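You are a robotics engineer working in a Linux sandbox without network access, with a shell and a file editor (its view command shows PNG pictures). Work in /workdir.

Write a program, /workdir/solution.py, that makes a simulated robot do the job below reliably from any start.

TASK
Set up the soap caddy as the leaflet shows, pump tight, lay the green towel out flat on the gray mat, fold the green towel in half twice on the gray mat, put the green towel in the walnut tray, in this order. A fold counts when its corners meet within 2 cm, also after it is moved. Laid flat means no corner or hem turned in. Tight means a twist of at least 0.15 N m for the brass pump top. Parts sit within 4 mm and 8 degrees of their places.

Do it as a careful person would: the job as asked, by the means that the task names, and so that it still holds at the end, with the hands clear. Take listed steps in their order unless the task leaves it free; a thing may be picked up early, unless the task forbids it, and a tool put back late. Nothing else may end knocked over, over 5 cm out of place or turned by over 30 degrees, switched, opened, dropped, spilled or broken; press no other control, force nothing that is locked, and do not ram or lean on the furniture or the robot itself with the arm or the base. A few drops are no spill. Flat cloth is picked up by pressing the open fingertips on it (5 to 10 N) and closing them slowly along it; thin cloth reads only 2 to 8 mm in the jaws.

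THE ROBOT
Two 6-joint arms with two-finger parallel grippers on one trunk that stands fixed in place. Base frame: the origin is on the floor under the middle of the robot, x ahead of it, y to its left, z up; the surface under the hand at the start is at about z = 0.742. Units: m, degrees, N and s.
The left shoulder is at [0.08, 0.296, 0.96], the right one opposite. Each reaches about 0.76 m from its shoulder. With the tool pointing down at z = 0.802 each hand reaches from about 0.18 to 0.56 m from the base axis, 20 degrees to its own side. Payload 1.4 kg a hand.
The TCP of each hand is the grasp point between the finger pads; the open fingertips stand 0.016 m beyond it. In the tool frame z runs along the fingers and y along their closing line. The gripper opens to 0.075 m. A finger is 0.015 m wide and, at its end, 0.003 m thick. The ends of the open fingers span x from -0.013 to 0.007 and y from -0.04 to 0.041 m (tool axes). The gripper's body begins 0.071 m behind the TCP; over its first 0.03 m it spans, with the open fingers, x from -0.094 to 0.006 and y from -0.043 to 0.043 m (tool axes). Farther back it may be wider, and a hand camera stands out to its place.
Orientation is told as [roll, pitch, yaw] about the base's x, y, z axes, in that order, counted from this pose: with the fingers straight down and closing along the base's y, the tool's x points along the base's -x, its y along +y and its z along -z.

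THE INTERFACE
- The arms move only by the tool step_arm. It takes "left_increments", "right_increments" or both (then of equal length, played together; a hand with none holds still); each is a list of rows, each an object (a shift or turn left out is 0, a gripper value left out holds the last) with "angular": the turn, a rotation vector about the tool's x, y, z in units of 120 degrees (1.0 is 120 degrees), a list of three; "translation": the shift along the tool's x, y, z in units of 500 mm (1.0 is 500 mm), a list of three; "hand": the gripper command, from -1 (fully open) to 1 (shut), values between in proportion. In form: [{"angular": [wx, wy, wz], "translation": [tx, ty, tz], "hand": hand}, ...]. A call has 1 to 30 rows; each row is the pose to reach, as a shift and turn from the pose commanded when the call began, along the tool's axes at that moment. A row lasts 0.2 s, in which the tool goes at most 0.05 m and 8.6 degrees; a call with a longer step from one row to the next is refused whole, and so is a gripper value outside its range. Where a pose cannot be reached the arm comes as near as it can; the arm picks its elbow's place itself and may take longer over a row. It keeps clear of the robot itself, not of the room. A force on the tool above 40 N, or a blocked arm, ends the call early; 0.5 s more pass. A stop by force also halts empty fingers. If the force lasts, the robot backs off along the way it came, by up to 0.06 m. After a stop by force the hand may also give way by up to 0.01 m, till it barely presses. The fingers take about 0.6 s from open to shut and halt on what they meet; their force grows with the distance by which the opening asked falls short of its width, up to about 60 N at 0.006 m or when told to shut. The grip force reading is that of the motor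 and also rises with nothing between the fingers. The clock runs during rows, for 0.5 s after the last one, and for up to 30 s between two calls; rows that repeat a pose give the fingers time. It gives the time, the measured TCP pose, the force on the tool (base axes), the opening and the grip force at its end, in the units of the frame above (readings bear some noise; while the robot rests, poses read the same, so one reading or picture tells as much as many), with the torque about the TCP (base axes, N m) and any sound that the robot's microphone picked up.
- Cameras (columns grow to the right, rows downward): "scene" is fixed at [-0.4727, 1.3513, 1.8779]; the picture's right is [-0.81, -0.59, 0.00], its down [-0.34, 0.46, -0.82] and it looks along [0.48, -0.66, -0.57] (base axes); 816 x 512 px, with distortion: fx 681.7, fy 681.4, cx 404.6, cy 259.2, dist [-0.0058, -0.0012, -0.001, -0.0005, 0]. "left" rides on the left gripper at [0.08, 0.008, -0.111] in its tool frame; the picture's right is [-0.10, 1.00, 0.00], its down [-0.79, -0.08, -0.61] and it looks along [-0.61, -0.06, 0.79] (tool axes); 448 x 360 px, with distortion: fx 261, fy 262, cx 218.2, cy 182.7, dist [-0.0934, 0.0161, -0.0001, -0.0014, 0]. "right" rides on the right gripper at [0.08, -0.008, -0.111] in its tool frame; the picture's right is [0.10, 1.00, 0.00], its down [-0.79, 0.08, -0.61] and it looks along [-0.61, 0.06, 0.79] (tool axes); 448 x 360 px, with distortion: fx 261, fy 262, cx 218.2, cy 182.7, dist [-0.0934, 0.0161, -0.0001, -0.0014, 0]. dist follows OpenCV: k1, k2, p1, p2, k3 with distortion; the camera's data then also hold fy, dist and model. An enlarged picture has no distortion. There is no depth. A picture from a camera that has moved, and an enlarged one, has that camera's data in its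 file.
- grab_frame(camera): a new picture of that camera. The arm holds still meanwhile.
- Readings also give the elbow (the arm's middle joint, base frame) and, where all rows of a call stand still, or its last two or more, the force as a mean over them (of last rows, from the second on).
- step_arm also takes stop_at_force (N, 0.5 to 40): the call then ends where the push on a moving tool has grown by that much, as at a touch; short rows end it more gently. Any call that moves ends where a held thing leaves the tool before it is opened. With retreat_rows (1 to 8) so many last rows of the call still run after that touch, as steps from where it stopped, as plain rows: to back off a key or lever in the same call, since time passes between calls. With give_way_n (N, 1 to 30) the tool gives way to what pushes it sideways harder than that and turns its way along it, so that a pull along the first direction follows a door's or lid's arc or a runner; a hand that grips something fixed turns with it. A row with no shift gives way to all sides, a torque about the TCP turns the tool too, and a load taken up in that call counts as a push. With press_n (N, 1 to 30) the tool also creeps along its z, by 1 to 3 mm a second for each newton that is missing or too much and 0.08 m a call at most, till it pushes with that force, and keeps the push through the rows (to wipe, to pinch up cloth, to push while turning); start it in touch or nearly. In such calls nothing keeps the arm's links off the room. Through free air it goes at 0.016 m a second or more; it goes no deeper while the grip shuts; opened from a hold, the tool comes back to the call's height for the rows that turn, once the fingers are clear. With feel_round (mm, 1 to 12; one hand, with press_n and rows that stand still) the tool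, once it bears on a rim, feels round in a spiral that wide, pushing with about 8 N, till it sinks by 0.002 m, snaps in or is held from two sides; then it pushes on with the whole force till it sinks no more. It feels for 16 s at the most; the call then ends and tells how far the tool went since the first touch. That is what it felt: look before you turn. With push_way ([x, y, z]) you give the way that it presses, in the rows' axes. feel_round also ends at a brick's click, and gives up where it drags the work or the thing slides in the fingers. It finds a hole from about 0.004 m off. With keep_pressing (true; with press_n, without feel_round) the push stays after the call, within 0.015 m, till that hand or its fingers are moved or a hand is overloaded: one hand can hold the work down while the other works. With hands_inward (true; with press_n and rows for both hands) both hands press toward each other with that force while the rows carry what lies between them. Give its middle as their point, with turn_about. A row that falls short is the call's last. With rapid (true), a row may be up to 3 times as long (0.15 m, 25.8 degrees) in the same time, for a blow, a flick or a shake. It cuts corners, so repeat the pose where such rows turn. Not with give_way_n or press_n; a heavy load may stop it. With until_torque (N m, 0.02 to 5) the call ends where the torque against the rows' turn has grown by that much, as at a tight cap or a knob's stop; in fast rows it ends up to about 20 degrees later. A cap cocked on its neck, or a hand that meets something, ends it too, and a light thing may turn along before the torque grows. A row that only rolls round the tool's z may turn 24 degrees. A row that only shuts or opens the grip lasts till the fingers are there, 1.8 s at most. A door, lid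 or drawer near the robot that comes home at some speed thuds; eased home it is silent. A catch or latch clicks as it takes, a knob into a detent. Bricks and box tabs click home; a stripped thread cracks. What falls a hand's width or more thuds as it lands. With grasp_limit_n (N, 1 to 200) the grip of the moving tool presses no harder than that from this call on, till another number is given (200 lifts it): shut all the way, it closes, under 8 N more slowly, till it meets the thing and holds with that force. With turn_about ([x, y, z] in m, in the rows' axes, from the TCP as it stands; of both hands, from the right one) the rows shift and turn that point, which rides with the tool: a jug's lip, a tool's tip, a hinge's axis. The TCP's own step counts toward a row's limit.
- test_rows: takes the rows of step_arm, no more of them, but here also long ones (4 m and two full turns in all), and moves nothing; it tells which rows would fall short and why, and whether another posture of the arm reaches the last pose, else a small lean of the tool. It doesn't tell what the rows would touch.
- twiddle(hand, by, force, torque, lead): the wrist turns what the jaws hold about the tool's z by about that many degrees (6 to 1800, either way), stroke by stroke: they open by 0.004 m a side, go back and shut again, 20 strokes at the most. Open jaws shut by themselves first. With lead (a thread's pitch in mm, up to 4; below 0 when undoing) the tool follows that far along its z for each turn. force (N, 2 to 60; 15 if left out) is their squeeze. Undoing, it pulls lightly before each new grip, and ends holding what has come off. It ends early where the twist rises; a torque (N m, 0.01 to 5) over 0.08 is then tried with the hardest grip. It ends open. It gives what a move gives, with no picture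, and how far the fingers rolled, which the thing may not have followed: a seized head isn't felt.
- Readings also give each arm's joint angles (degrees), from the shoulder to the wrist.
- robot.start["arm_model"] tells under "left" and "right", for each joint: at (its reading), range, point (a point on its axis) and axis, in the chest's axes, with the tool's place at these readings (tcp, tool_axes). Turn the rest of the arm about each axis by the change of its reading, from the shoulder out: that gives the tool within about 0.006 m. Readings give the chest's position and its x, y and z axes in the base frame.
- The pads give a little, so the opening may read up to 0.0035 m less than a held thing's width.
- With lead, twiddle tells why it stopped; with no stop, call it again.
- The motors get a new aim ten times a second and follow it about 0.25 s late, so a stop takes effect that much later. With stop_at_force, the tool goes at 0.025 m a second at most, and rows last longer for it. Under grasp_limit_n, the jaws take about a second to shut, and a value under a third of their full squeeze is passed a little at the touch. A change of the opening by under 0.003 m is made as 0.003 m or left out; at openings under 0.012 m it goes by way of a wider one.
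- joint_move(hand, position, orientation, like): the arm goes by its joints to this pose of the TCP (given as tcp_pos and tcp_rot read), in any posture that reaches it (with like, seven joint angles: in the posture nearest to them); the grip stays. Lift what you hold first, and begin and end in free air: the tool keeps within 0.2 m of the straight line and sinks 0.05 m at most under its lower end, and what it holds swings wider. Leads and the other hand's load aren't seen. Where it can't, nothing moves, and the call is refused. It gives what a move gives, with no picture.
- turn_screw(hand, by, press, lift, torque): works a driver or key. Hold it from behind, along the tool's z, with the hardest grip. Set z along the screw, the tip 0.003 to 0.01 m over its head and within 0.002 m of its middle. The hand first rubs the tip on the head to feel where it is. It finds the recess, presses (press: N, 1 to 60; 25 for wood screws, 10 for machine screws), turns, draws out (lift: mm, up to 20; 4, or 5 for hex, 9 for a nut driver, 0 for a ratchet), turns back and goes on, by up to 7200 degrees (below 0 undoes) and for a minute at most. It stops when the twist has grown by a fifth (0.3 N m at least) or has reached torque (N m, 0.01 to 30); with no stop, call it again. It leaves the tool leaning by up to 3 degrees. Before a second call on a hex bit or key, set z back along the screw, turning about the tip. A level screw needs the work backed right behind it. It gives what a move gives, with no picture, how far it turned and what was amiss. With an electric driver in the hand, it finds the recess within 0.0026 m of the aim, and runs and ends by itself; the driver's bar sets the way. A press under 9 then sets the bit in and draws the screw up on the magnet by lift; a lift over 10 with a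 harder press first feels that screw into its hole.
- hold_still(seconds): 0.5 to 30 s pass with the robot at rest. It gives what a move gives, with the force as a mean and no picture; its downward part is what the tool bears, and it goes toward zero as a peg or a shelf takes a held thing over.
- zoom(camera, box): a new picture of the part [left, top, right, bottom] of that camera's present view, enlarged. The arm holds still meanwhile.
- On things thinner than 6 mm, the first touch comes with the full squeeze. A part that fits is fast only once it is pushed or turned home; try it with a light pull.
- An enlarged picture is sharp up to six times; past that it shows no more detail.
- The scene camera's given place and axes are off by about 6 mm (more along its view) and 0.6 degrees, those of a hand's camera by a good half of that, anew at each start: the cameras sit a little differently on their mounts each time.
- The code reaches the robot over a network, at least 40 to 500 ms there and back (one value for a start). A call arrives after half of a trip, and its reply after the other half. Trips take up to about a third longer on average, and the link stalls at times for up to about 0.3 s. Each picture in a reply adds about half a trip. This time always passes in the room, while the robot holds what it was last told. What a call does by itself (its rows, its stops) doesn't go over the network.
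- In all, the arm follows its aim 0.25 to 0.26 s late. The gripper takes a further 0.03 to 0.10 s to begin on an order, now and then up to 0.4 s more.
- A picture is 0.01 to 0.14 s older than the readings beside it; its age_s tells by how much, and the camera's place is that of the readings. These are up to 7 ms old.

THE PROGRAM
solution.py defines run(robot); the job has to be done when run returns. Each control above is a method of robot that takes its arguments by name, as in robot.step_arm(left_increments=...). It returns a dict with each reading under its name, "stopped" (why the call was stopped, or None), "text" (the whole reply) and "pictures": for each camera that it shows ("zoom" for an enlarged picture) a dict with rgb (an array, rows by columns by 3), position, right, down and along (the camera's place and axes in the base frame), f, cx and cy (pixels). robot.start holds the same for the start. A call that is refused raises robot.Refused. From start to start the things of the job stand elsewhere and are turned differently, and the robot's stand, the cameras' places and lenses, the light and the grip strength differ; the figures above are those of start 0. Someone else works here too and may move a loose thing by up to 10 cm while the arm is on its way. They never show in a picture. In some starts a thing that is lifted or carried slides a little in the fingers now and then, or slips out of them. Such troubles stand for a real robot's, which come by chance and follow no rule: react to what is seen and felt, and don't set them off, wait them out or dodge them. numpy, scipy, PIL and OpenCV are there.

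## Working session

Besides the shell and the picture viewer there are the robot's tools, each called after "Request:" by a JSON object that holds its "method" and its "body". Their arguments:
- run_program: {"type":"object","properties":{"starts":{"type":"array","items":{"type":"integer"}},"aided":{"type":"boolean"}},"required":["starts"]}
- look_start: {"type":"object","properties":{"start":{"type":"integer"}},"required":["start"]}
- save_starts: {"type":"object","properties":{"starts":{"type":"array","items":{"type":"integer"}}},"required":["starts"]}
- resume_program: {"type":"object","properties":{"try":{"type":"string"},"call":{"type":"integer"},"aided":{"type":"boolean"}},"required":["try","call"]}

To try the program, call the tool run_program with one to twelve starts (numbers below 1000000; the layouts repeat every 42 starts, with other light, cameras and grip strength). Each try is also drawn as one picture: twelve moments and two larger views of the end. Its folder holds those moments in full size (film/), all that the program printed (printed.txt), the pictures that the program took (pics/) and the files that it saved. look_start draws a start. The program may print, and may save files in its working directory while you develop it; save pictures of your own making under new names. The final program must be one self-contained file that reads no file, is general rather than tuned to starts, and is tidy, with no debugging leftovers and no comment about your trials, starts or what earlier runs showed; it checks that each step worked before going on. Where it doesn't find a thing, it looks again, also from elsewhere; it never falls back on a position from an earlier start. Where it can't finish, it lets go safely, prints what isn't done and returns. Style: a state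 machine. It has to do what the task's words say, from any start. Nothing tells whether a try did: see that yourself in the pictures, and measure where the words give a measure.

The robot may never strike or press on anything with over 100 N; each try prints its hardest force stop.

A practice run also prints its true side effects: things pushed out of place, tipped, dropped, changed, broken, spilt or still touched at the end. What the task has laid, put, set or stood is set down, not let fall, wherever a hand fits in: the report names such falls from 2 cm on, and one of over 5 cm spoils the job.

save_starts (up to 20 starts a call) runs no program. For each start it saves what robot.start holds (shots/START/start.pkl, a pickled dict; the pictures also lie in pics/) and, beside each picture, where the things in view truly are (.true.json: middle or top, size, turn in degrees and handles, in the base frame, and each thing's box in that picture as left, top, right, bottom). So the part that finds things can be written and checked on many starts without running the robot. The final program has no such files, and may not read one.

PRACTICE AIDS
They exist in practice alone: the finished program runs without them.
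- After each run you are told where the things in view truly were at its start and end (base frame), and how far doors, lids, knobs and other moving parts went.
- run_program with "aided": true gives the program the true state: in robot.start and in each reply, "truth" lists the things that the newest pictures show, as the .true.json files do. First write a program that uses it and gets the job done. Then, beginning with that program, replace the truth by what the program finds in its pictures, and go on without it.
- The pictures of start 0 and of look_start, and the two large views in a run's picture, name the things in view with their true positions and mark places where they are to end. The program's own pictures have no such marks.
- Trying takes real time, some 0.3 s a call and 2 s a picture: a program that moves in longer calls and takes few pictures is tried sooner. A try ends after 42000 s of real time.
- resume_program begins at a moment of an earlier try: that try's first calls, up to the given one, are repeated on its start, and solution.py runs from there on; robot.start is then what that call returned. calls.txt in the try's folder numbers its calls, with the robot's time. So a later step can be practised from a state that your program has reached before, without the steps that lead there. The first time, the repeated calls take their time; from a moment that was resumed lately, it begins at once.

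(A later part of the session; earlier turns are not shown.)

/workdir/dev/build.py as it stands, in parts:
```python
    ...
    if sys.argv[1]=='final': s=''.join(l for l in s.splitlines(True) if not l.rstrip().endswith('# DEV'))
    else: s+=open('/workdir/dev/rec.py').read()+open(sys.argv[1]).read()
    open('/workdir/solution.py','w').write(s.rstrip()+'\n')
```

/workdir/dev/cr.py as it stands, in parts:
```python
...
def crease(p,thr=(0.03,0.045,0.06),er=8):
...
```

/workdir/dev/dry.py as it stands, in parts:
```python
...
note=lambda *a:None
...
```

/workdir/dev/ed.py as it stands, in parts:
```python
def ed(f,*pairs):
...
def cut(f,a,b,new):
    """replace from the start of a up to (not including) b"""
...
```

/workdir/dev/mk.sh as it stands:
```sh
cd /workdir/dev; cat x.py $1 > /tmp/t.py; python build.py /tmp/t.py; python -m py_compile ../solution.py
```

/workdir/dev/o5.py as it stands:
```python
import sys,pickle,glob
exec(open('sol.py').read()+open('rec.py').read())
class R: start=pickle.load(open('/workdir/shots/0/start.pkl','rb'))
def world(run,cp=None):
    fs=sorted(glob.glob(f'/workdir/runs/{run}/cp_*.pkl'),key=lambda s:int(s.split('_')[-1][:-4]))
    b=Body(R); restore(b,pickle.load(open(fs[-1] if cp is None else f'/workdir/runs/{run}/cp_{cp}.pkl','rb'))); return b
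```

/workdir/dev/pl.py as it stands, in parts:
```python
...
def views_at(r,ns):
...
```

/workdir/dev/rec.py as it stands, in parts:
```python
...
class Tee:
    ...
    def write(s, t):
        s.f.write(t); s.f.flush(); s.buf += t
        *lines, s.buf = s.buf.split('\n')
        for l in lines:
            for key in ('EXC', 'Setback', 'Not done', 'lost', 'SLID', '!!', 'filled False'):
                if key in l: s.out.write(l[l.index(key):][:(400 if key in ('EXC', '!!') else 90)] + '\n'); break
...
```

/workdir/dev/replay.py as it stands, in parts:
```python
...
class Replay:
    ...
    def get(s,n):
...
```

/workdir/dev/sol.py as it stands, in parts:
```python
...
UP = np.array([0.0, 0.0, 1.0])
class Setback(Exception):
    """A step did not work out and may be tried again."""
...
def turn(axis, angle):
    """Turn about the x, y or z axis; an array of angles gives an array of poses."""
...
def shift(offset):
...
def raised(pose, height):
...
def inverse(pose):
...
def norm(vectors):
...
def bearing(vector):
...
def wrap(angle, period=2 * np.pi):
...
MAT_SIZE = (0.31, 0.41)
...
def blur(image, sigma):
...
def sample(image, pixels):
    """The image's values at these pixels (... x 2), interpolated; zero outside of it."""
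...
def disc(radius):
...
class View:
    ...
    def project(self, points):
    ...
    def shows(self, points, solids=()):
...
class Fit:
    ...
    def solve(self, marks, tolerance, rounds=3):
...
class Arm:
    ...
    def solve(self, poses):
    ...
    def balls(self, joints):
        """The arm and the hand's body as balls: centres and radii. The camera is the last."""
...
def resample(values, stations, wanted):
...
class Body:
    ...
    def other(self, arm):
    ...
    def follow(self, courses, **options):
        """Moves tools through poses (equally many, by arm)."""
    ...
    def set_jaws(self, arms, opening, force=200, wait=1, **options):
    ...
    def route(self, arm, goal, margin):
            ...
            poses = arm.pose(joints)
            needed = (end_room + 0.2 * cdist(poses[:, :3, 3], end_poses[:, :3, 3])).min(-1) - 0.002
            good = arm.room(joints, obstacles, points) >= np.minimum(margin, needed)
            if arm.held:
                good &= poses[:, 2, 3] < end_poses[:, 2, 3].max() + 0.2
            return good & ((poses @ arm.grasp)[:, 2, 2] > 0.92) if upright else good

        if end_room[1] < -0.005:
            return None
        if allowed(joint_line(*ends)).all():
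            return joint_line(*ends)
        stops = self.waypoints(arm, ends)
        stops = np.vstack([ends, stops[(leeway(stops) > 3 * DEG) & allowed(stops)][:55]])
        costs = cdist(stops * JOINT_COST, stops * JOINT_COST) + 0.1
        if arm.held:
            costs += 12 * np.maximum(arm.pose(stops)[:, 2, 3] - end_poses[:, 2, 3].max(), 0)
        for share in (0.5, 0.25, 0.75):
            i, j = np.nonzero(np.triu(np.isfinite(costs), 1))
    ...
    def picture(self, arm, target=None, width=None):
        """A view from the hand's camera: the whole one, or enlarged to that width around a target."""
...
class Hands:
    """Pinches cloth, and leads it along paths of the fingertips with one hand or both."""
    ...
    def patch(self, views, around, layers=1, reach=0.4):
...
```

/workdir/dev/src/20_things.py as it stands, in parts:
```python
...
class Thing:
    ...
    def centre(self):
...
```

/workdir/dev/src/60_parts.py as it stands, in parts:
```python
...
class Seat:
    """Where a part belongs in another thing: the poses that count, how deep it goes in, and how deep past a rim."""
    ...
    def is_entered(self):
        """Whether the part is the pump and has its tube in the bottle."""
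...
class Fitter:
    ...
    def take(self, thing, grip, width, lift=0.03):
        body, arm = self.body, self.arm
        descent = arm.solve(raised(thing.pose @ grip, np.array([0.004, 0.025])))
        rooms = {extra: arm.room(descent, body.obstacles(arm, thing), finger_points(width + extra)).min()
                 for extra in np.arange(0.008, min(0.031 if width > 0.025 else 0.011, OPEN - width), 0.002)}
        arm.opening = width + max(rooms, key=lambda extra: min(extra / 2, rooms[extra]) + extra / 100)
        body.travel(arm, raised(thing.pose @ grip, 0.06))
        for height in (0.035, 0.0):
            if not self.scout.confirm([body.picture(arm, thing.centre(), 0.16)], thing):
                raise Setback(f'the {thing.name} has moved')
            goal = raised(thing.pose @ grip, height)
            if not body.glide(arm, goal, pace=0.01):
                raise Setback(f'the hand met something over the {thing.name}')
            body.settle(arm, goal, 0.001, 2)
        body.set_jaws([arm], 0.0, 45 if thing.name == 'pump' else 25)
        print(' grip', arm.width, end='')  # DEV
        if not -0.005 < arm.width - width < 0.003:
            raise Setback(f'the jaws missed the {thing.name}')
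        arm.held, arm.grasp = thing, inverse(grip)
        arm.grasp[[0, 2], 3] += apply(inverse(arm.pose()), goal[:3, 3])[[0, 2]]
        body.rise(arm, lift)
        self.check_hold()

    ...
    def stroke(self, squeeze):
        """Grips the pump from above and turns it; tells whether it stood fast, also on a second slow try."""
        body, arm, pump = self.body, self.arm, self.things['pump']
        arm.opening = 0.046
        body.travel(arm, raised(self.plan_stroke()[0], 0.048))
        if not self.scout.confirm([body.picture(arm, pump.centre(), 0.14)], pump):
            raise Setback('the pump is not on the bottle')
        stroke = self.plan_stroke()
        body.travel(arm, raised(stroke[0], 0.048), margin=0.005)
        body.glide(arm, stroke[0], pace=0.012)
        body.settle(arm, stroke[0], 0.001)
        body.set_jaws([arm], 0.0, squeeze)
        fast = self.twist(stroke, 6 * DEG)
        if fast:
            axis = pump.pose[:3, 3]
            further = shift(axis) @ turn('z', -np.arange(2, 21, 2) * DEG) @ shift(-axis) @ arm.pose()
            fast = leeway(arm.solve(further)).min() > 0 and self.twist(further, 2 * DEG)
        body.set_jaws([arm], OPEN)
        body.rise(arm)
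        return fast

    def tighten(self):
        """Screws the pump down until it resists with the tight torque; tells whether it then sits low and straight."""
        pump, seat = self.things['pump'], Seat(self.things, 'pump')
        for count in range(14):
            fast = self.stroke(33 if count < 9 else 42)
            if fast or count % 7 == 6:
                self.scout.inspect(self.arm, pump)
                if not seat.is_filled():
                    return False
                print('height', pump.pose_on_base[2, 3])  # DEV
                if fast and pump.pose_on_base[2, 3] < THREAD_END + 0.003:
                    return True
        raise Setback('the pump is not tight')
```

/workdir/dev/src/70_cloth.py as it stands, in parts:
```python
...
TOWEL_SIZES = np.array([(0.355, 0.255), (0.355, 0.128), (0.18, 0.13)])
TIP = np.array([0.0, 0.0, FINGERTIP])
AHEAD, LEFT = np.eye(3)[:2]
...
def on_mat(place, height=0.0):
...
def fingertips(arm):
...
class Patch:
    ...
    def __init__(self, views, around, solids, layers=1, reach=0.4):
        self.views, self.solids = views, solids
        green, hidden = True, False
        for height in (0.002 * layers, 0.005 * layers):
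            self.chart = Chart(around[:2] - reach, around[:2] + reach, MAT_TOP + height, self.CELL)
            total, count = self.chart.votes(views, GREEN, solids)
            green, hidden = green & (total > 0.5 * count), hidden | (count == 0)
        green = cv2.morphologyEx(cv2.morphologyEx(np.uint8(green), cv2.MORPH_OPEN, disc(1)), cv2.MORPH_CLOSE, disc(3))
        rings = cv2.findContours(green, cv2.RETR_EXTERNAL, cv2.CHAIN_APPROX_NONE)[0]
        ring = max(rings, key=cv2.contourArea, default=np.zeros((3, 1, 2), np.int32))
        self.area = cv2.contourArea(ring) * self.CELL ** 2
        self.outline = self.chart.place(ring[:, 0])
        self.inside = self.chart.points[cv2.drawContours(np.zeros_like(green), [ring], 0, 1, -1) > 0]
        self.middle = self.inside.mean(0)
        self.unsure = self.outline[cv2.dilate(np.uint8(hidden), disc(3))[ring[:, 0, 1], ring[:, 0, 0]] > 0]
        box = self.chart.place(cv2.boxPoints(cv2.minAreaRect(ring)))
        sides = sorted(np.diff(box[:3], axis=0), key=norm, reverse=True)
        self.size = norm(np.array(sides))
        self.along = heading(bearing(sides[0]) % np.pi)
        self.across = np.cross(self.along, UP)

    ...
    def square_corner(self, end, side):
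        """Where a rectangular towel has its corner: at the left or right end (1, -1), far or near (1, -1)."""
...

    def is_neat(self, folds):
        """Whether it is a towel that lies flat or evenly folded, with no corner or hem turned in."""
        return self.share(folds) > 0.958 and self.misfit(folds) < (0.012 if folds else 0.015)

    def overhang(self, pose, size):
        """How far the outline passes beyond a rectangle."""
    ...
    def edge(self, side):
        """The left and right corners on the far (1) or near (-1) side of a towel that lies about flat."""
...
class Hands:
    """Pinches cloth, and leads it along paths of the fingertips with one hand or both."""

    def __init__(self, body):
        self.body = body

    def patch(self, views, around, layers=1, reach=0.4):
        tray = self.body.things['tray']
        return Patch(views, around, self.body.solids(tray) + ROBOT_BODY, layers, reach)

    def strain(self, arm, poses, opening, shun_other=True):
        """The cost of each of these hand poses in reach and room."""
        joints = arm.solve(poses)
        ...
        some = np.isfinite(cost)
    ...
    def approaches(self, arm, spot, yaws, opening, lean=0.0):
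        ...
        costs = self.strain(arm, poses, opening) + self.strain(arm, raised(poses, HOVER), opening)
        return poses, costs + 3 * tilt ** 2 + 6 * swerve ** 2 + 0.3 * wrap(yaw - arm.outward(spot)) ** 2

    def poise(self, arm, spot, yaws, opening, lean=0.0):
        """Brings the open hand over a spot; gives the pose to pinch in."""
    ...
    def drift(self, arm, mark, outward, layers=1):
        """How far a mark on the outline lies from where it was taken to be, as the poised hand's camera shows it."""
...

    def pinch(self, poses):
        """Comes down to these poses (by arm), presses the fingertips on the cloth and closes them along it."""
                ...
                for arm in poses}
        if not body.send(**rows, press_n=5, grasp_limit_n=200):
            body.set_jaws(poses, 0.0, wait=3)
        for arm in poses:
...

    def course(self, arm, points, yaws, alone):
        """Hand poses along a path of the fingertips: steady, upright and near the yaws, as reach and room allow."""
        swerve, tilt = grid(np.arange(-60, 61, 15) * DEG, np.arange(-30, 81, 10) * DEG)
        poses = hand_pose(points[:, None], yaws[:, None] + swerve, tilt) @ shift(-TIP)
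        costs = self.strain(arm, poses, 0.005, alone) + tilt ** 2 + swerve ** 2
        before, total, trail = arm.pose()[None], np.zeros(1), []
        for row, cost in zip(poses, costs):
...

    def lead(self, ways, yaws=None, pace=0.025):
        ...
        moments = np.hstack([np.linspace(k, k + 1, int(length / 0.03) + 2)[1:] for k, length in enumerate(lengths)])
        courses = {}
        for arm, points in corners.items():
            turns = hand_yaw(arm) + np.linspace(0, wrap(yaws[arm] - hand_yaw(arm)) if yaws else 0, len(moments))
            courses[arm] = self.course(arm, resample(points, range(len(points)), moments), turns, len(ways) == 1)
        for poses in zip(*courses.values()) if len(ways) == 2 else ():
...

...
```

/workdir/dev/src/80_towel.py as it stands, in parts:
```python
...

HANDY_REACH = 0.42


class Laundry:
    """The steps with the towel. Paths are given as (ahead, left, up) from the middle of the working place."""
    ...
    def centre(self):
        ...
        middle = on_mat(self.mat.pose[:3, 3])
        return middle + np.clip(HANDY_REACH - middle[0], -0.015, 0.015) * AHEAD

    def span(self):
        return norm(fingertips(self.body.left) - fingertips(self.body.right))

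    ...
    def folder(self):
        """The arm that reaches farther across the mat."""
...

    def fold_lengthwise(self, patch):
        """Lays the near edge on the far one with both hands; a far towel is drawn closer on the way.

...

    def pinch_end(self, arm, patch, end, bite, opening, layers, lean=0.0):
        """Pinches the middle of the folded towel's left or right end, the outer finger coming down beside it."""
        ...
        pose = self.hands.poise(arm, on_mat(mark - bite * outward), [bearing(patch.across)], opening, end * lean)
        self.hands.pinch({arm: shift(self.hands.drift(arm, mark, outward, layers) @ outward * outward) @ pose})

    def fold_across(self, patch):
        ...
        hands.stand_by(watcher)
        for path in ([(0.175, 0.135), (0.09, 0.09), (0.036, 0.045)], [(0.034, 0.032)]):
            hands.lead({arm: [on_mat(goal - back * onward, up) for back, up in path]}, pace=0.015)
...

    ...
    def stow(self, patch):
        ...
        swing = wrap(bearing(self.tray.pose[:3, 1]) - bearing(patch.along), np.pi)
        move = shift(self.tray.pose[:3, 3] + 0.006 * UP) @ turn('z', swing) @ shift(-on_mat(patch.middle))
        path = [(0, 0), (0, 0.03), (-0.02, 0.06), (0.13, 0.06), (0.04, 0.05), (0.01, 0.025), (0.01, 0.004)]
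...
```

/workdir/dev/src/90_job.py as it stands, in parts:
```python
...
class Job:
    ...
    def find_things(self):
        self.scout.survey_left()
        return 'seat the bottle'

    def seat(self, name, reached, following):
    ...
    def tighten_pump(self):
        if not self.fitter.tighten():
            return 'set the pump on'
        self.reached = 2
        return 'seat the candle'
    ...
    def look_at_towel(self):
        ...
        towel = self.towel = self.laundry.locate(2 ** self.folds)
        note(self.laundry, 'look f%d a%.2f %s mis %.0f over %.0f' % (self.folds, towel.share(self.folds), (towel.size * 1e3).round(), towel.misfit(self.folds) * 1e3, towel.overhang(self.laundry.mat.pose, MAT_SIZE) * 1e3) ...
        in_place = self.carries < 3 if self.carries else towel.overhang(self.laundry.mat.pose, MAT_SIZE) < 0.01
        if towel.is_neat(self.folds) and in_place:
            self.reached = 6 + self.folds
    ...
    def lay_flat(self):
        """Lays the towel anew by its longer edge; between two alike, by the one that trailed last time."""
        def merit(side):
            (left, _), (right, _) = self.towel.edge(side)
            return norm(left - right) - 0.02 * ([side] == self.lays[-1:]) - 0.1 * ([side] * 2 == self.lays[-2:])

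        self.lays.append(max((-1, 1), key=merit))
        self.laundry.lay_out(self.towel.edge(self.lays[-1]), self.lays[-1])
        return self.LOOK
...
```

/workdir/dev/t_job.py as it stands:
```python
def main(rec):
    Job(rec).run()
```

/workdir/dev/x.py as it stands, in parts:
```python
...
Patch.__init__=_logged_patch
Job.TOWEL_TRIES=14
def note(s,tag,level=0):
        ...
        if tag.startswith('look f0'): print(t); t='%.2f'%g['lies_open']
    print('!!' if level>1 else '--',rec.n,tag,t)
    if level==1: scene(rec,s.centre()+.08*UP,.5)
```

```bash
cd /workdir/dev; grep -n -A12 "^ARM_BALLS" src/20_things.py; grep -n -A6 "^ROBOT_BODY" src/20_things.py; grep -A14 "== fold" ../runs/052_start4/out.txt | cut -c1-200 | head -60; cat dry.py
```

```text
234:ARM_BALLS = {1: [(0, 0, z, 0.045) for z in (0.07, 0.14, 0.2)],
235-             2: [(0, 0, 0, 0.055)] + [(-0.06, 0, z, 0.042) for z in (0.04, 0.09, 0.14, 0.19, 0.245)],
236-             3: [(0, 0, 0.035, 0.036), (-0.07, 0, 0.068, 0.046)]}
237-ROBOT_BODY = [Solid(shift([0.037, 0, 0.824]), (0.256, 0.91, 0.058)), Solid(shift([0, 0, 1.3]), (0.1, 0.1, 0.9), True),
238-              Solid(shift([0.06, 0.3, 0.92]), (0.12, 0.12, 0.16), True),
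239-              Solid(shift([0.06, -0.3, 0.92]), (0.12, 0.12, 0.16), True)]
240-
241-
242-def finger_points(opening):
243-    one = FINGER_SKIN + [0, opening / 2, 0]
244-    return np.vstack([one, one * [1, -1, 1]])
245-
246-
237:ROBOT_BODY = [Solid(shift([0.037, 0, 0.824]), (0.256, 0.91, 0.058)), Solid(shift([0, 0, 1.3]), (0.1, 0.1, 0.9), True),
238-              Solid(shift([0.06, 0.3, 0.92]), (0.12, 0.12, 0.16), True),
239-              Solid(shift([0.06, -0.3, 0.92]), (0.12, 0.12, 0.16), True)]
240-
241-
242-def finger_points(opening):
243-    one = FINGER_SKIN + [0, opening / 2, 0]
== fold the towel call 503 t=848 cpu=87
poise left [308.2 249.6 742. ] 0.6 [ 0. -0.]
 drift left [ 0.4 -0.4  0. ]
poise right [303.7 -44.5 742. ] 0.2 [ 0. -0.]
 drift right [-0.5 -0.5  0. ]
 pinched left 0.004 [11.6  1.3  2.4]
 pinched right 0.005 [8.7 0.8 4.8]
-- 510 pinched [[-113,165,9],[-118,-165,13],[112,-182,7],[122,175,3]] 0.95
 course left [  0. -10.] course right [0. 0.]Setback in "fold the towel": the hands would meet
== set down call 510 t=878 cpu=87
== let go call 516 t=893 cpu=87
== look at the towel call 516 t=893 cpu=87
[[-127,174,8],[-133,-171,7],[112,-182,7],[122,175,3]] 0.99
!! 520 look f0 a0.99 [376. 259.] mis 11 over -11 0.99
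== fold the towel call 520 t=898 cpu=89
poise left [308.2 255.2 742. ] 0.6 [ 0. -0.]
 drift left [ 0.4 -0.4  0. ]
poise right [307.7 -46.5 742. ] 0.2 [ 0. -0.]
 drift right [0.4 2.4 0. ]
 pinched left 0.004 [12.9  0.1  2.3]
 pinched right 0.004 [8.2 0.3 4.6]
-- 527 pinched [[-111,168,5],[-121,-166,7],[112,-182,7],[122,175,3]] 0.95
 course left [  0. -10.] course right [0. 0.]Setback in "fold the towel": the hands would meet
== set down call 527 t=920 cpu=89
== let go call 533 t=935 cpu=89
== look at the towel call 533 t=935 cpu=89
[[-127,174,8],[-130,-175,6],[112,-182,7],[122,175,3]] 1.00
!! 537 look f0 a1.00 [376. 260.] mis 11 over -11 1.00
== fold the towel call 537 t=940 cpu=91
poise left [308.  255.4 742. ] 0.6 [ 0. -0.]
 drift left [-0.5  0.5  0. ]
poise right [308.4 -49.5 742. ] 0.2 [ 0. -0.]
 drift right [-0.5  1.5  0. ]
 pinched left 0.004 [11.  -0.5  2.8]
 pinched right 0.004 [8.7 0.3 4.4]
-- 544 pinched [[-113,169,5],[-118,-172,4],[112,-182,7],[122,175,3]] 0.96
 course left [  0. -10.] course right [0. 0.] far [ 8.5 -7.5  0. ]
 far [20.5  5.5  0. ]
-- 547 apex [[-54,164,84],[-54,-171,73],[66,-184,7],[73,173,3]] 0.61
 course left [  0. -10.] course right [0. 0.] course left [  0. -10.] course right [0. 0.]-- 550 over [[21,161,26],[22,-185,17],[67,-184,7],[72,173,3]] 0.52
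== look at the towel call 553 t=970 cpu=92
!! 561 look f1 a1.04 [366. 136.] mis 6 over -12 [[3, -8], [-3, -4]]
== fold the towel call 561 t=982 cpu=96
poise left [438.5 261.9 742. ] 0.0 [ 0. -0.]
 drift left [7. 4. 0.]
 pinched left 0.0086 [ 0.1 -6.2  3.6]
-- 566 pinched [[72,165,25],[65,-173,17],[68,-169,7],[61,174,16]] 0.49
 course left [0. 0.] end 0.0 [ 8.3 19.3  0. ]
 course left [ 0. 10.] course left [ 0. 10.]-- 571 over [[67,-120,56],[66,-172,16],[68,-168,7],[56,-111,49]] 0.26
== look at the towel call 574 t=1009 cpu=97
!! 578 look f2 a1.04 [188. 142.] mis 8 over -24 out [-1.  3.  4. -6.] far [-2. -3.  3.  3.] spread 10
== put the towel in the tray call 578 t=1015 cpu=98
confirm tray 0.69 [ 1.4  1.7 -0.  -7.4]
poise right [429.6 -40.6 742. ] 0.1 [ 0. -0.]
 drift right [ 8.3 -2.   0. ]
 pinched right 0.0116 [ 0.7 11.7  6.1]
-- 588 pinched [[56,-175,25],[50,-171,8],[52,-170,3],[72,-155,55]] 0.23
exec(open('o5.py').read())
import io,contextlib
note=lambda *a:None
def poly_patch(P):
    P=np.array(P)
    def votes(s,views,colour,solids=()):
        m=np.zeros(s.points.shape[:2],np.uint8); cv2.fillPoly(m,[np.round(s.cells(P)).astype(np.int32)],1); return m*1.,np.ones(m.shape)
    Chart.votes=votes; return Patch([],P.mean(0),[])
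def rect(c,l,w): return [c+[sx*w/2,sy*l/2,0] for sx,sy in ((1,1),(1,-1),(-1,-1),(-1,1))]
def drive(s,paths,**k):
    for a,p in paths.items(): a.joints=np.array(p[-1]); a.width=max(a.opening,.004)
    return True
Body.drive=drive
def send(s,**k):
    for a in (s.left,s.right):
        if a.side+'_increments' in k: a.width=.004
    return True
Body.send=send; Body.picture=lambda s,a,*k:None; Hands.drift=lambda *a:np.zeros(3)
Laundry.look_in_tray=lambda s:s.look_at(s.body.right,s.tray.centre(),4)
Body.picture=lambda s,a,*k:SimpleNamespace(eye=(a.pose()@a.rig.mount())[:3,3])
def make(mx,my):
    b=world('049_start0'); T=b.things; d=np.array([mx,my,0])-T['mat'].pose[:3,3]*[1,1,0]
    for t in T.values(): t.pose=shift(d)@t.pose
    T['leaflet'].pose=shift([mx+.2,my+.18,TABLE])
    b.unseen['right']=Solid(shift([.5,my-1.09,1]),(2,1,2))
    for n in ('bottle','pump','candle','dish','soap'): Seat(T,n).assume_filled(0)
    l=Laundry(b,Scout(b)); l.hands.stand_by(b.left); l.hands.stand_by(b.right); return b,l
def seen(P): p=poly_patch(P); Hands.patch=lambda *a:p; return p
def shake(l,arm):
    c=l.centre(); l.hands.stand_by(l.body.other(arm)); l.hands.pinch({arm:l.hands.poise(arm,c+[0,.1*arm.way,0],[0],.05)}); l.take_heap=lambda p:arm
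    y=(.19 if arm.way>0 else -.24)-.405*arm.way; l.shake_out(seen([c+[-.04,y,0],c+[.05,y+.15*arm.way,0],c+[-.13,y+.15*arm.way,0]]))
def lay(l,way,ang):
    c=l.centre(); A=[c+[.125*way,.175,0],c+[.125*way,-.175,0]]
    if ang: A=[c+[-.1,.215,0],c+[.1,-.07,0]] if ang>0 else [c+[.1,.07,0],c+[-.1,-.215,0]]
    l.lay_out([(p,unit(c-.05*AHEAD*abs(ang)-p)) for p in A],way)
def heap(l):
    c=l.centre(); l.trail(l.take_heap(seen(rect(c+[.23,-.42,0],.2,.14))))
def stow(l): c=l.centre(); l.stow(seen(rect(np.array([SX(c),c[1]+(.085-DR(c))*(-1 if c[1]>.03 else 1),.742]),.18,.13)))
SX=lambda c:c[0]+.05-np.clip(c[0]+.05-.42,0,.11)
DR=lambda c:np.clip(.178+.3-.39-c[1]*(1 if c[1]>.03 else -1),0,.09)
def fold2(l):
    c=l.centre(); m=np.array([SX(c),c[1],.742]); p=poly_patch(rect(m,.355,.128)); seen(rect(m+DR(c)*l.folder().way*LEFT,.355,.128)); l.fold_across(p)
steps=dict(heap=heap,shakeL=lambda l:shake(l,l.body.left),shakeR=lambda l:shake(l,l.body.right),layP=lambda l:lay(l,1,1),layM=lambda l:lay(l,1,-1),layF=lambda l:lay(l,1,0),layN=lambda l:lay(l,-1,0),
 fold1=lambda l:l.fold_lengthwise([poly_patch(rect(l.centre(),.355,.255)),seen(rect(l.centre()+(SX(l.centre())-l.centre()[0]-.065)*AHEAD,.355,.255))][0]),fold2=fold2,stow=stow)
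for m in [(.355,.155),(.355,-.045),(.405,-.095),(.455,.155),(.455,-.045),(.505,.005),(.455,.055)]:
    for n,f in steps.items():
        if len(sys.argv)>1 and n not in sys.argv: continue
        b,l=make(*m); o=io.StringIO()
        try:
            with contextlib.redirect_stdout(o):
                seen(rect(l.centre(),.3,.2)); l.look(); f(l); l.look()
            if len(sys.argv)>1: print(m,n,o.getvalue().replace('\n',' ').replace('course ','').replace('. ',' ').replace('  ',' '))
        except Setback as e: print(m,n,e,[(t.name,t.lineno) for t in traceback.extract_tb(e.__traceback__)[2:]])
```

```bash
cd /workdir/dev; export OMP_NUM_THREADS=1; grep -n "pinched\|Setback\|look f\|^-- " ../runs/052_start3/out.txt | cut -d: -f2- | cut -c1-110 | head -42; python pv.py 5 0.8 052_start3:505-570:pd
```

```text
!! 364 look f0 a0.29 [266. 154.] mis 117 over 329 0.38
 pinched right 0.0016 [-2.7  1.2 -4.9]
 pinched left 0.0074 [2.7 0.9 3.8]
-- 380 trail right 0.282 [[-29,-251,106],[-33,-58,3],[-148,7,3],[-12,-278,24]] 0.32
 pinched right 0.0077 [3.8 3.9 5.2]
-- 397 trail left 0.261 [[3,-79,9],[16,188,10],[-67,191,65],[-13,-33,3]] 0.31
 pinched left 0.0083 [2.3 0.7 7.6]
-- 415 trail right 0.310 [[-48,-253,99],[-23,21,3],[-33,32,2],[-29,-210,2]] 0.36
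 pinched right 0.0077 [2.3 8.4 5.9]
-- 431 trail left 0.248 [[-10,-47,3],[-21,197,30],[-32,152,89],[-70,-28,1]] 0.30
 course left [-15.  10.] course right [30.  0.]Setback in "shake the towel out": the hands would meet
!! 446 look f0 a0.40 [308. 156.] mis 98 over 31 0.41
 pinched left 0.0045 [-1.2 -0.3  3.1]
 pinched right 0.0038 [4.3 0.8 3.6]
-- 461 trail left 0.238 [[-33,181,81],[-47,-60,9],[-42,13,8],[-117,131,9]] 0.34
 pinched left 0.0038 [1.9 0.2 2.5]
-- 477 trail right 0.327 [[-28,-87,3],[-39,-251,91],[-6,-142,22],[-50,103,14]] 0.36
!! 491 look f0 a0.53 [422. 182.] mis 90 over 8 0.54
 pinched left 0.0051 [-1.6 -8.7  6.1]
 pinched right 0.007 [ 2.  11.2  4.5]
-- 498 edge 1 [[19,77,3],[-83,-208,3],[-25,-56,2],[-153,188,19]] 0.51
!! 516 look f0 a0.90 [374. 257.] mis 31 over 17 0.90
 pinched left 0.0045 [ -4.3 -10.4   2.9]
 pinched right 0.0042 [-4.6  8.7  1.6]
-- 523 edge -1 [[-121,124,7],[-49,-193,6],[106,-119,3],[116,188,3]] 0.82
!! 540 look f0 a0.88 [363. 244.] mis 38 over -16 0.88
 pinched left 0.0038 [12.3 -6.9  1.6]
 pinched right 0.0038 [3.1 9.6 3.4]
-- 547 edge 1 [[-120,184,3],[-113,-171,3],[92,-92,1],[125,173,4]] 0.84
!! 560 look f0 a0.96 [354. 264.] mis 19 over -11 0.95
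 pinched left 0.0042 [-5.2 -8.7  2.8]
 pinched right 0.0058 [-2.6 11.   2.6]
-- 567 edge -1 [[-128,153,8],[-122,-174,3],[97,-140,3],[120,164,3]] 0.86
!! 584 look f0 a0.92 [356. 257.] mis 30 over -14 0.91
 pinched left 0.0054 [ 7.9 -9.   1.6]
 pinched right 0.0048 [10.2  9.1  2. ]
-- 591 edge 1 [[-115,181,3],[-101,-177,3],[111,-107,3],[130,169,7]] 0.86
!! 604 look f0 a0.93 [354. 266.] mis 21 over -9 0.92
 pinched left 0.0042 [-6.2 -6.8  3. ]
 pinched right 0.0038 [-1.7 14.6  2.1]
-- 611 edge -1 [[-128,153,4],[-112,-166,5],[99,-136,3],[119,168,3]] 0.85
!! 628 look f0 a0.92 [358. 255.] mis 27 over -14 0.91
```

View /workdir/dev/a.png

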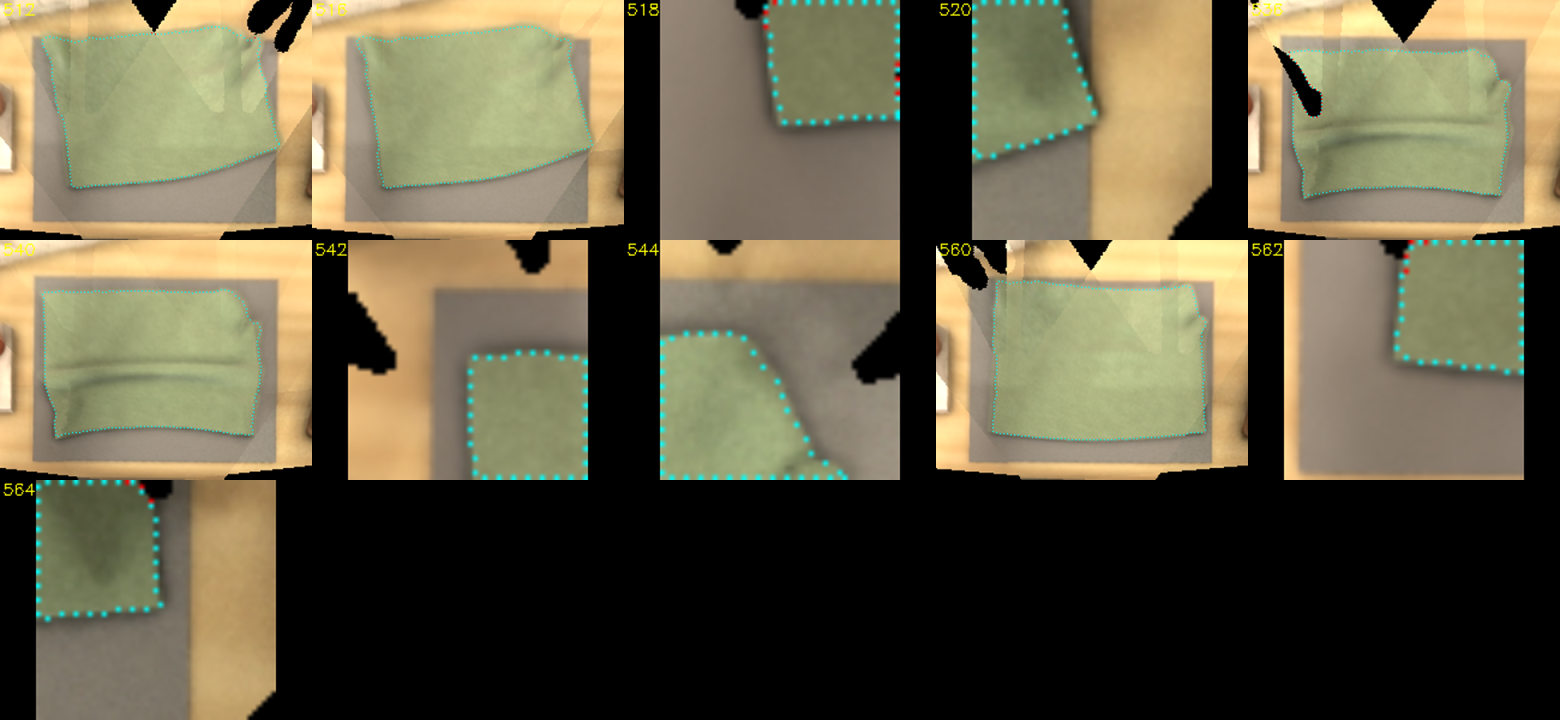

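```bash
cd /workdir/dev; export OMP_NUM_THREADS=1; grep -n "TRAY" src/20_things.py; cat > tr.py <<'E'
from pl import *
import re
from cr import crease
mm=lambda v:str((np.array(v)*1e3).round().astype(int).tolist()).replace(' ','')
def T(r,k,n): return next(t for j in range(k,0,-1) for t in r.log[j][3].get('truth') or [] if n in t['name'])
for run in sys.argv[1:]:
    r=Replay(run); txt=open(r.dir+'/out.txt').read()
    for m in re.finditer(r'!! (\d+) tray (.*?) out',txt):
        n=int(m[1]); a,b=T(r,n,'towel'),T(r,n,'tray'); B,V=views_at(r,sorted(k for k in r.files if k<=n)[-2:]); p=Hands(B).patch(V,B.things['tray'].centre(),4)
        print(run,mm(np.array(a['centre'])-b.get('centre',b.get('top'))),mm(a['size']),a.get('yaw'),b.get('yaw'),a.get('top_z'),m[2],crease(p))
print(a,b)
E
python tr.py $(cd ../runs; ls -d 052_*)
```

```text
163:TRAY_SIZE = (0.18, 0.23, 0.022)
202:        Thing('tray', WALNUT, [block(TRAY_SIZE, 0.004)], walls(TRAY_SIZE, 0.006)),Traceback (most recent call last):
  File "/workdir/dev/tr.py", line 10, in <module>
    print(run,mm(np.array(a['centre'])-b.get('centre',b.get('top'))),mm(a['size']),a.get('yaw'),b.get('yaw'),a.get('top_z'),m[2],crease(p))
                                                                        ~^^^^^^^^
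KeyError: 'size'
```

```bash
cd /workdir/dev; export OMP_NUM_THREADS=1; sed -i "s/mm(a\['size'\]),//" tr.py; python tr.py $(cd ../runs; ls -d 052_*)
```

```text
052_start1 [8,4,12] None -97.0 0.775 a0.96 [186. 133.] mis 8 over -12 at [7. 5.] [32 23 21]
052_start15 [6,-8,12] None -105.0 0.778 a0.95 [179. 136.] mis 7 over -13 at [  5. -12.] [1 0 0]
052_start15 [12,0,12] None -105.0 0.778 a0.96 [182. 134.] mis 9 over -10 at [12. -2.] [33 26 22]
052_start18 [8,-1,12] None -85.0 0.779 a0.96 [181. 133.] mis 7 over -20 at [ 4. -1.] [47 13  1]
052_start30 [14,1,12] None -91.0 0.779 a0.97 [187. 135.] mis 7 over 1 at [13.  1.] [16 15 14]
052_start37 [3,7,14] None -86.0 0.786 a0.87 [169. 135.] mis 16 over -16 at [ 4. 10.] [57 35 28]
052_start4 [5,-2,12] None -87.0 0.773 a1.01 [183. 138.] mis 8 over -15 at [6. 2.] [64 54 50]
052_start5 [7,-7,12] None -83.0 0.779 a0.98 [179. 138.] mis 7 over -14 at [ 6. -8.] [36  0  0]
052_start6 [10,1,14] None -88.0 0.784 a0.93 [179. 135.] mis 18 over -12 at [10. -3.] [46 12 10]
052_start7 [2,-4,12] None -90.0 0.774 a1.00 [186. 135.] mis 8 over -7 at [ 2. -3.] [36 31 28]
{'name': 'green towel', 'centre': [0.377, -0.315, 0.758], 'corners': [[0.421, -0.215, 0.756], [0.295, -0.241, 0.76], [0.328, -0.408, 0.749], [0.452, -0.395, 0.762]], 'top_z': 0.774, 'own_corners': [[0.446, -0.386, 0.755], [0.452, -0.395, 0.762], [0.453, -0.379, 0.772], [0.451, -0.382, 0.749]], 'lies_open': 0.27} {'name': 'walnut tray', 'top': [0.375, -0.311, 0.746], 'size': [0.218, 0.168], 'yaw': -90.0}
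```

```bash
cd /workdir/dev; export OMP_NUM_THREADS=1; cp -r src src_052; cat > e1.py <<'E'
from ed import *
ed('70_cloth.py',
'''        self.inside = self.chart.points[cv2.drawContours(np.zeros_like(green), [ring], 0, 1, -1) > 0]
''','''        self.mask = cv2.drawContours(np.zeros_like(green), [ring], 0, 1, -1)
        self.inside = self.chart.points[self.mask > 0]
''',
'''    def is_neat(self, folds):
        """Whether it is a towel that lies flat or evenly folded, with no corner or hem turned in."""
        return self.share(folds) > 0.958 and self.misfit(folds) < (0.012 if folds else 0.015)
''','''    def creases(self):
        """How many cells well within the outline show an edge or a ridge of cloth."""
        counts = []
        for view in self.views:
            light = blur(np.log(sample(view.rgb[..., 1], view.project(self.chart.points)) + 4), 1.0)
            within = cv2.erode(self.mask * view.shows(self.chart.points, self.solids), disc(8)) > 0
            counts.append((np.hypot(*np.gradient(light))[within] > 0.045).sum())
        return max(counts)

    def is_neat(self, folds):
        """Whether it is a towel that lies flat or evenly folded, with no corner or hem turned in."""
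        share, misfit, creases = NEAT[folds]
        return self.share(folds) > share and self.misfit(folds) < misfit and self.creases() < creases
''',
'''TIP = np''','''NEAT = ((0.958, 0.015, 40), (0.95, 0.012, 40), (0.92, 0.012, 130))
TIP = np''',
'''    """Pinches cloth, and leads it along paths of the fingertips with one hand or both."""

    def __init__(self, body):
        self.body = body
''','''    """Pinches cloth, and leads it along paths of the fingertips with one hand or both.

    The steadier they are, the less the hands tilt or swerve to ease their reach.
    """

    def __init__(self, body, steadiness=1):
        self.body, self.steadiness = body, steadiness
''',
'''        return poses, costs + 3 * tilt ** 2 + 6 * swerve ** 2 + 0.3 * wrap(yaw - arm.outward(spot)) ** 2
''','''        costs += self.steadiness * (3 * tilt ** 2 + 6 * swerve ** 2)
        return poses, costs + 0.3 * wrap(yaw - arm.outward(spot)) ** 2
''',
'''    def pinch(self, poses):''','''    def pinch(self, poses, squeeze=20):''',
'''grasp_limit_n=200):
            body.set_jaws(poses, 0.0, wait=3)''','''grasp_limit_n=squeeze):
            body.set_jaws(poses, 0.0, squeeze, wait=3)''',
'''    def course(self, arm, points, yaws, alone):
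        """Hand poses along a path of the fingertips: steady, upright and near the yaws, as reach and room allow."""
''','''    def course(self, arm, points, yaws, partner):
        """Hand poses along a path of the fingertips: steady, upright and near the yaws, as reach and room allow.

        Where the other hand has a path too, each arm keeps to its side of the middle between the two.
        """
''',
'''        costs = self.strain(arm, poses, 0.005, alone) + tilt ** 2 + swerve ** 2
''','''        costs = self.strain(arm, poses, 0.005, partner is None) + self.steadiness * (tilt ** 2 + swerve ** 2)
        if partner is not None:
            centres, radii = arm.balls(arm.solve(poses))
            room = arm.way * (centres - (points + partner)[:, None, None] / 2)[..., 1] - radii
            costs += np.clip(1 - room.min(-1) / 0.015, 0, 4) ** 2
''',
'''        courses = {}
        for arm, points in corners.items():
''','''        paths, courses = {arm: resample(points, range(len(points)), moments) for arm, points in corners.items()}, {}
        for arm, path in paths.items():
''',
'''self.course(arm, resample(points, range(len(points)), moments), turns, len(ways) == 1)''','''self.course(arm, path, turns, paths.get(self.body.other(arm)))''')
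ed('80_towel.py',
'''-0.015, 0.015) * AHEAD''','''-0.015, 0.022) * AHEAD''',
'''        self.hands.pinch({arm: shift(self.hands.drift(arm, mark, outward, layers) @ outward * outward) @ pose})''',
'''        self.hands.pinch({arm: shift(self.hands.drift(arm, mark, outward, layers) @ outward * outward) @ pose}, FIRM)''',
'''HANDY_REACH = 0.42
''','''HANDY_REACH = 0.42
NEAREST_HEM = 0.232
FIRM = 200
''',
'''(0.036, 0.045)], [(0.034, 0.032)]''','''(0.04, 0.045)], [(0.038, 0.032)]''',
'''        move = shift(self.tray.pose[:3, 3] + 0.006 * UP) @ turn('z', swing) @ shift(-on_mat(patch.middle))''',
'''        move = shift(self.tray.pose[:3, 3] + 0.006 * (UP - AHEAD)) @ turn('z', swing) @ shift(-on_mat(patch.middle))''',
'''    def span(self):''','''    def lies_well(self, patch):
        """Whether the towel is on the mat, and not too near the robot for upright hands."""
        return patch.overhang(self.mat.pose, MAT_SIZE) < 0.014 and patch.outline[:, 0].min() > NEAREST_HEM

    def span(self):''')
cut('80_towel.py','    def fold_lengthwise(','    def pinch_end(','''    def far_corners(self, patch, expected):
        """The far corners of the lower layer, by arm, as the cameras of the folding hands show them."""
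        return {arm: self.hands.patch([self.body.picture(arm)], place, 1, 0.07)
                .corner(arm.way * patch.along + patch.across, place)[0] for arm, place in expected.items()}

    def fold_lengthwise(self, patch):
        """Lays the near edge on the far one with both hands; a far towel is drawn closer on the way.

        The hands stop short by the hem that they hold, which unrolls as they open and go on. The upper
        layer goes a little aside, as the inside of the second fold will push it out again.
        """
        hands, ahead, poses = Hands(self.body, 25), patch.across, {}
        for arm in self.both:
            tip, outward = patch.square_corner(arm.way, -1), arm.way * patch.along
            pose = hands.poise(arm, on_mat(tip + 0.012 * ahead - 0.02 * outward), [bearing(-outward)], 0.04)
            poses[arm] = shift(hands.drift(arm, tip, outward - ahead)) @ pose
        hands.pinch(poses, FIRM)
        note(self, 'pinched')  # DEV

        def lead(origins, path):
            hands.lead({arm: [on_mat(origins[arm] + forth * ahead, up) for forth, up in path] for arm in self.both},
                       pace=0.013)

        draw = np.clip(patch.middle[0] + 0.05 - HANDY_REACH, 0, 0.11)
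        lead({arm: fingertips(arm) for arm in self.both}, [(-draw, 0.03), (0.033 - draw, 0.055), (0.113 - draw, 0.09)])
        corners = self.far_corners(patch, {arm: patch.square_corner(arm.way, 1) - (draw + 0.01) * ahead
                                           for arm in self.both})
        goals = {arm: corners[arm] - 0.035 * ahead - (0.017 * arm.way + 0.009 * self.folder().way) * patch.along
                 for arm in self.both}
        note(self, 'apex', 1)  # DEV
        lead(goals, [(-0.035, 0.065), (-0.015, 0.045), (0, 0.03)])
        lead(goals, [(0, 0.02)])
        note(self, 'over')  # DEV
        self.body.set_jaws(self.both, 0.03, wait=3)
        self.body.follow({arm: raised(shift(0.025 * ahead) @ arm.pose(), np.array([0.002, 0.03, 0.06]))
                          for arm in self.both}, pace=0.012)
        for arm, corner in corners.items():
            outline = hands.patch([self.body.picture(arm)], corner, 2, 0.05).outline
            print(' beyond', round(((outline - corner) @ ahead).max() * 1e3), end='')  # DEV
            if ((outline - corner) @ ahead).max() > 0.022:
                raise Setback('the corners do not meet')

''')
ed('90_job.py',
'''        in_place = self.carries < 3 if self.carries else towel.overhang(self.laundry.mat.pose, MAT_SIZE) < 0.01
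''','''        in_place = self.carries < 3 if self.carries else self.laundry.lies_well(towel)
''',
'''        """Lays the towel anew by its longer edge; between two alike, by the one that trailed last time."""
        def merit(side):
            (left, _), (right, _) = self.towel.edge(side)
            return norm(left - right) - 0.02 * ([side] == self.lays[-1:]) - 0.1 * ([side] * 2 == self.lays[-2:])

        self.lays.append(max((-1, 1), key=merit))
''','''        """Lays the towel anew by its far edge; where that edge needs to hang free, once by the near one."""
        far, near = (norm(left[0] - right[0]) for left, right in map(self.towel.edge, (1, -1)))
        backward_helps = far < min(near - 0.015, 0.325) or self.lays[-3:] == [1, 1, 1]
        self.lays.append(-1 if backward_helps and self.lays[-1:] != [-1] else 1)
''',
'''mis %.0f over %.0f' % (self.folds,''','''mis %.0f over %.0f c%d' % (self.folds,''',
'''MAT_SIZE) * 1e3), 2)''','''MAT_SIZE) * 1e3, towel.creases()), 2)''',
'''            return 'set the pump on'
        self.reached = 2''','''            return 'seat the bottle'
        self.reached = 2''')
ed('60_parts.py',
'''        """Grips the pump from above and turns it; tells whether it stood fast, also on a second slow try."""''',
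'''        """Grips the pump from above and turns it; tells whether it stood fast, also on a second slow try.

        A pump that is not seen in its place is left alone, with None for an answer.
        """''',
'''            raise Setback('the pump is not on the bottle')
''','''            return None
''',
'''            if fast or count % 7 == 6:''','''            if fast or fast is None or count % 7 == 6:''',
'''        arm.held, arm.grasp = thing, inverse(grip)
''','''        if thing.name == 'bottle' and Seat(self.things, 'pump').is_entered():
            self.things['pump'].pose = self.things['pump'].base = None
        arm.held, arm.grasp = thing, inverse(grip)
''')
E
python e1.py; python build.py lib; time python dry.py; python dry.py fold1 | cut -c1-330
```

```text
(0.355, 0.155) fold1 poise left [262.5 311.5 742 ] 7.0 [5 5.] poise right [262.5 -1.5 742 ] 0.1 [ 0 -0.] pinched left 0.004 [-0 -0 -0.] pinched right 0.004 [ 0  0.1 -0 ] left [0 0.] right [0 0.] left [0 0.] right [ 0 10.] left [0 0.] right [ 0 10.] beyond 1 beyond 1
(0.355, -0.045) fold1 poise left [262.5 111.5 742 ] 0.2 [ 0 -0.] poise right [ 262.5 -201.5 742 ] 0.4 [ 0 -0.] pinched left 0.004 [-0 0 -0.] pinched right 0.004 [ 0 0 -0.] left [0 0.] right [0 0.] left [0 0.] right [0 0.] left [0 0.] right [0 0.] beyond 1 beyond 1
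(0.405, -0.095) fold1 poise left [305.5 61.5 742 ] 0.2 [ 0 -0.] poise right [ 305.5 -251.5 742 ] 0.6 [ 0 -0.] pinched left 0.004 [-0 0 -0.] pinched right 0.004 [ 0.1 0 -0 ] left [0 0.] right [0 0.] left [0 0.] right [0 0.] left [0 0.] right [0 0.] beyond 1 beyond 1
(0.455, 0.155) fold1 poise left [325.5 311.5 742 ] 0.8 [ 0 -0.] poise right [325.5 -1.5 742 ] 0.2 [ 0 -0.] pinched left 0.004 [-0 -0 -0.] pinched right 0.004 [ 0 0 -0.] left [0 0.] right [0 0.] left [0 0.] right [ 0 10.] left [0 0.] right [ 0 10.] beyond 1 beyond 1
(0.455, -0.045) fold1 poise left [325.5 111.5 742 ] 0.3 [ 0 -0.] poise right [ 325.5 -201.5 742 ] 0.4 [ 0 -0.] pinched left 0.004 [-0 0 -0.] pinched right 0.004 [ 0 0 -0.] left [0 0.] right [0 0.] left [0 0.] right [0 0.] left [0 0.] right [0 0.] beyond 1 beyond 1
(0.505, 0.005) fold1 poise left [375.5 161.5 742 ] 0.4 [ 0 -0.] poise right [ 375.5 -151.5 742 ] 0.4 [ 0 -0.] pinched left 0.004 [-0 -0 -0.] pinched right 0.004 [ 0.1 0 -0 ] left [0 0.] right [0 0.] left [0 0.] right [0 0.] left [0 0.] right [0 0.] beyond 2 beyond 2
(0.455, 0.055) fold1 poise left [325.5 211.5 742 ] 0.5 [ 0 -0.] poise right [ 325.5 -101.5 742 ] 0.3 [ 0 -0.] pinched left 0.004 [-0 -0 -0.] pinched right 0.004 [ 0 0 -0.] left [0 0.] right [0 0.] left [0 0.] right [0 0.] left [0 0.] right [0 0.] beyond 1 beyond 1
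real	0m33.206s
user	0m33.052s
sys	0m0.176s
```

```bash
cd /workdir/dev; export OMP_NUM_THREADS=1; python - <<'E'
from ed import *
ed('80_towel.py','''        return middle + np.clip(HANDY_REACH - middle[0], -0.015, 0.022) * AHEAD''','''        return middle + np.clip((HANDY_REACH * AHEAD - middle) * [0.35, 0.1, 0], -0.015, 0.022)''')
ed('/workdir/dev/x.py','TOWEL_TRIES=14','TOWEL_TRIES=18',"print('!!' if level>1 else '--'","print('!!' if level>1 else '--'")
ed('/workdir/dev/rec.py',"('EXC', 'Setback', 'Not done', 'lost', 'SLID', '!!', 'filled False')","('EXC', 'Not done', 'All done')")
E
python build.py lib; python dry.py; sh mk.sh t_job.py
```

```text
(0.355, 0.155) fold1 a move lies beyond the right arm's reach [('fold_lengthwise', 2305), ('follow', 1120)]
(0.455, 0.155) fold1 a move lies beyond the right arm's reach [('fold_lengthwise', 2305), ('follow', 1120)]
```

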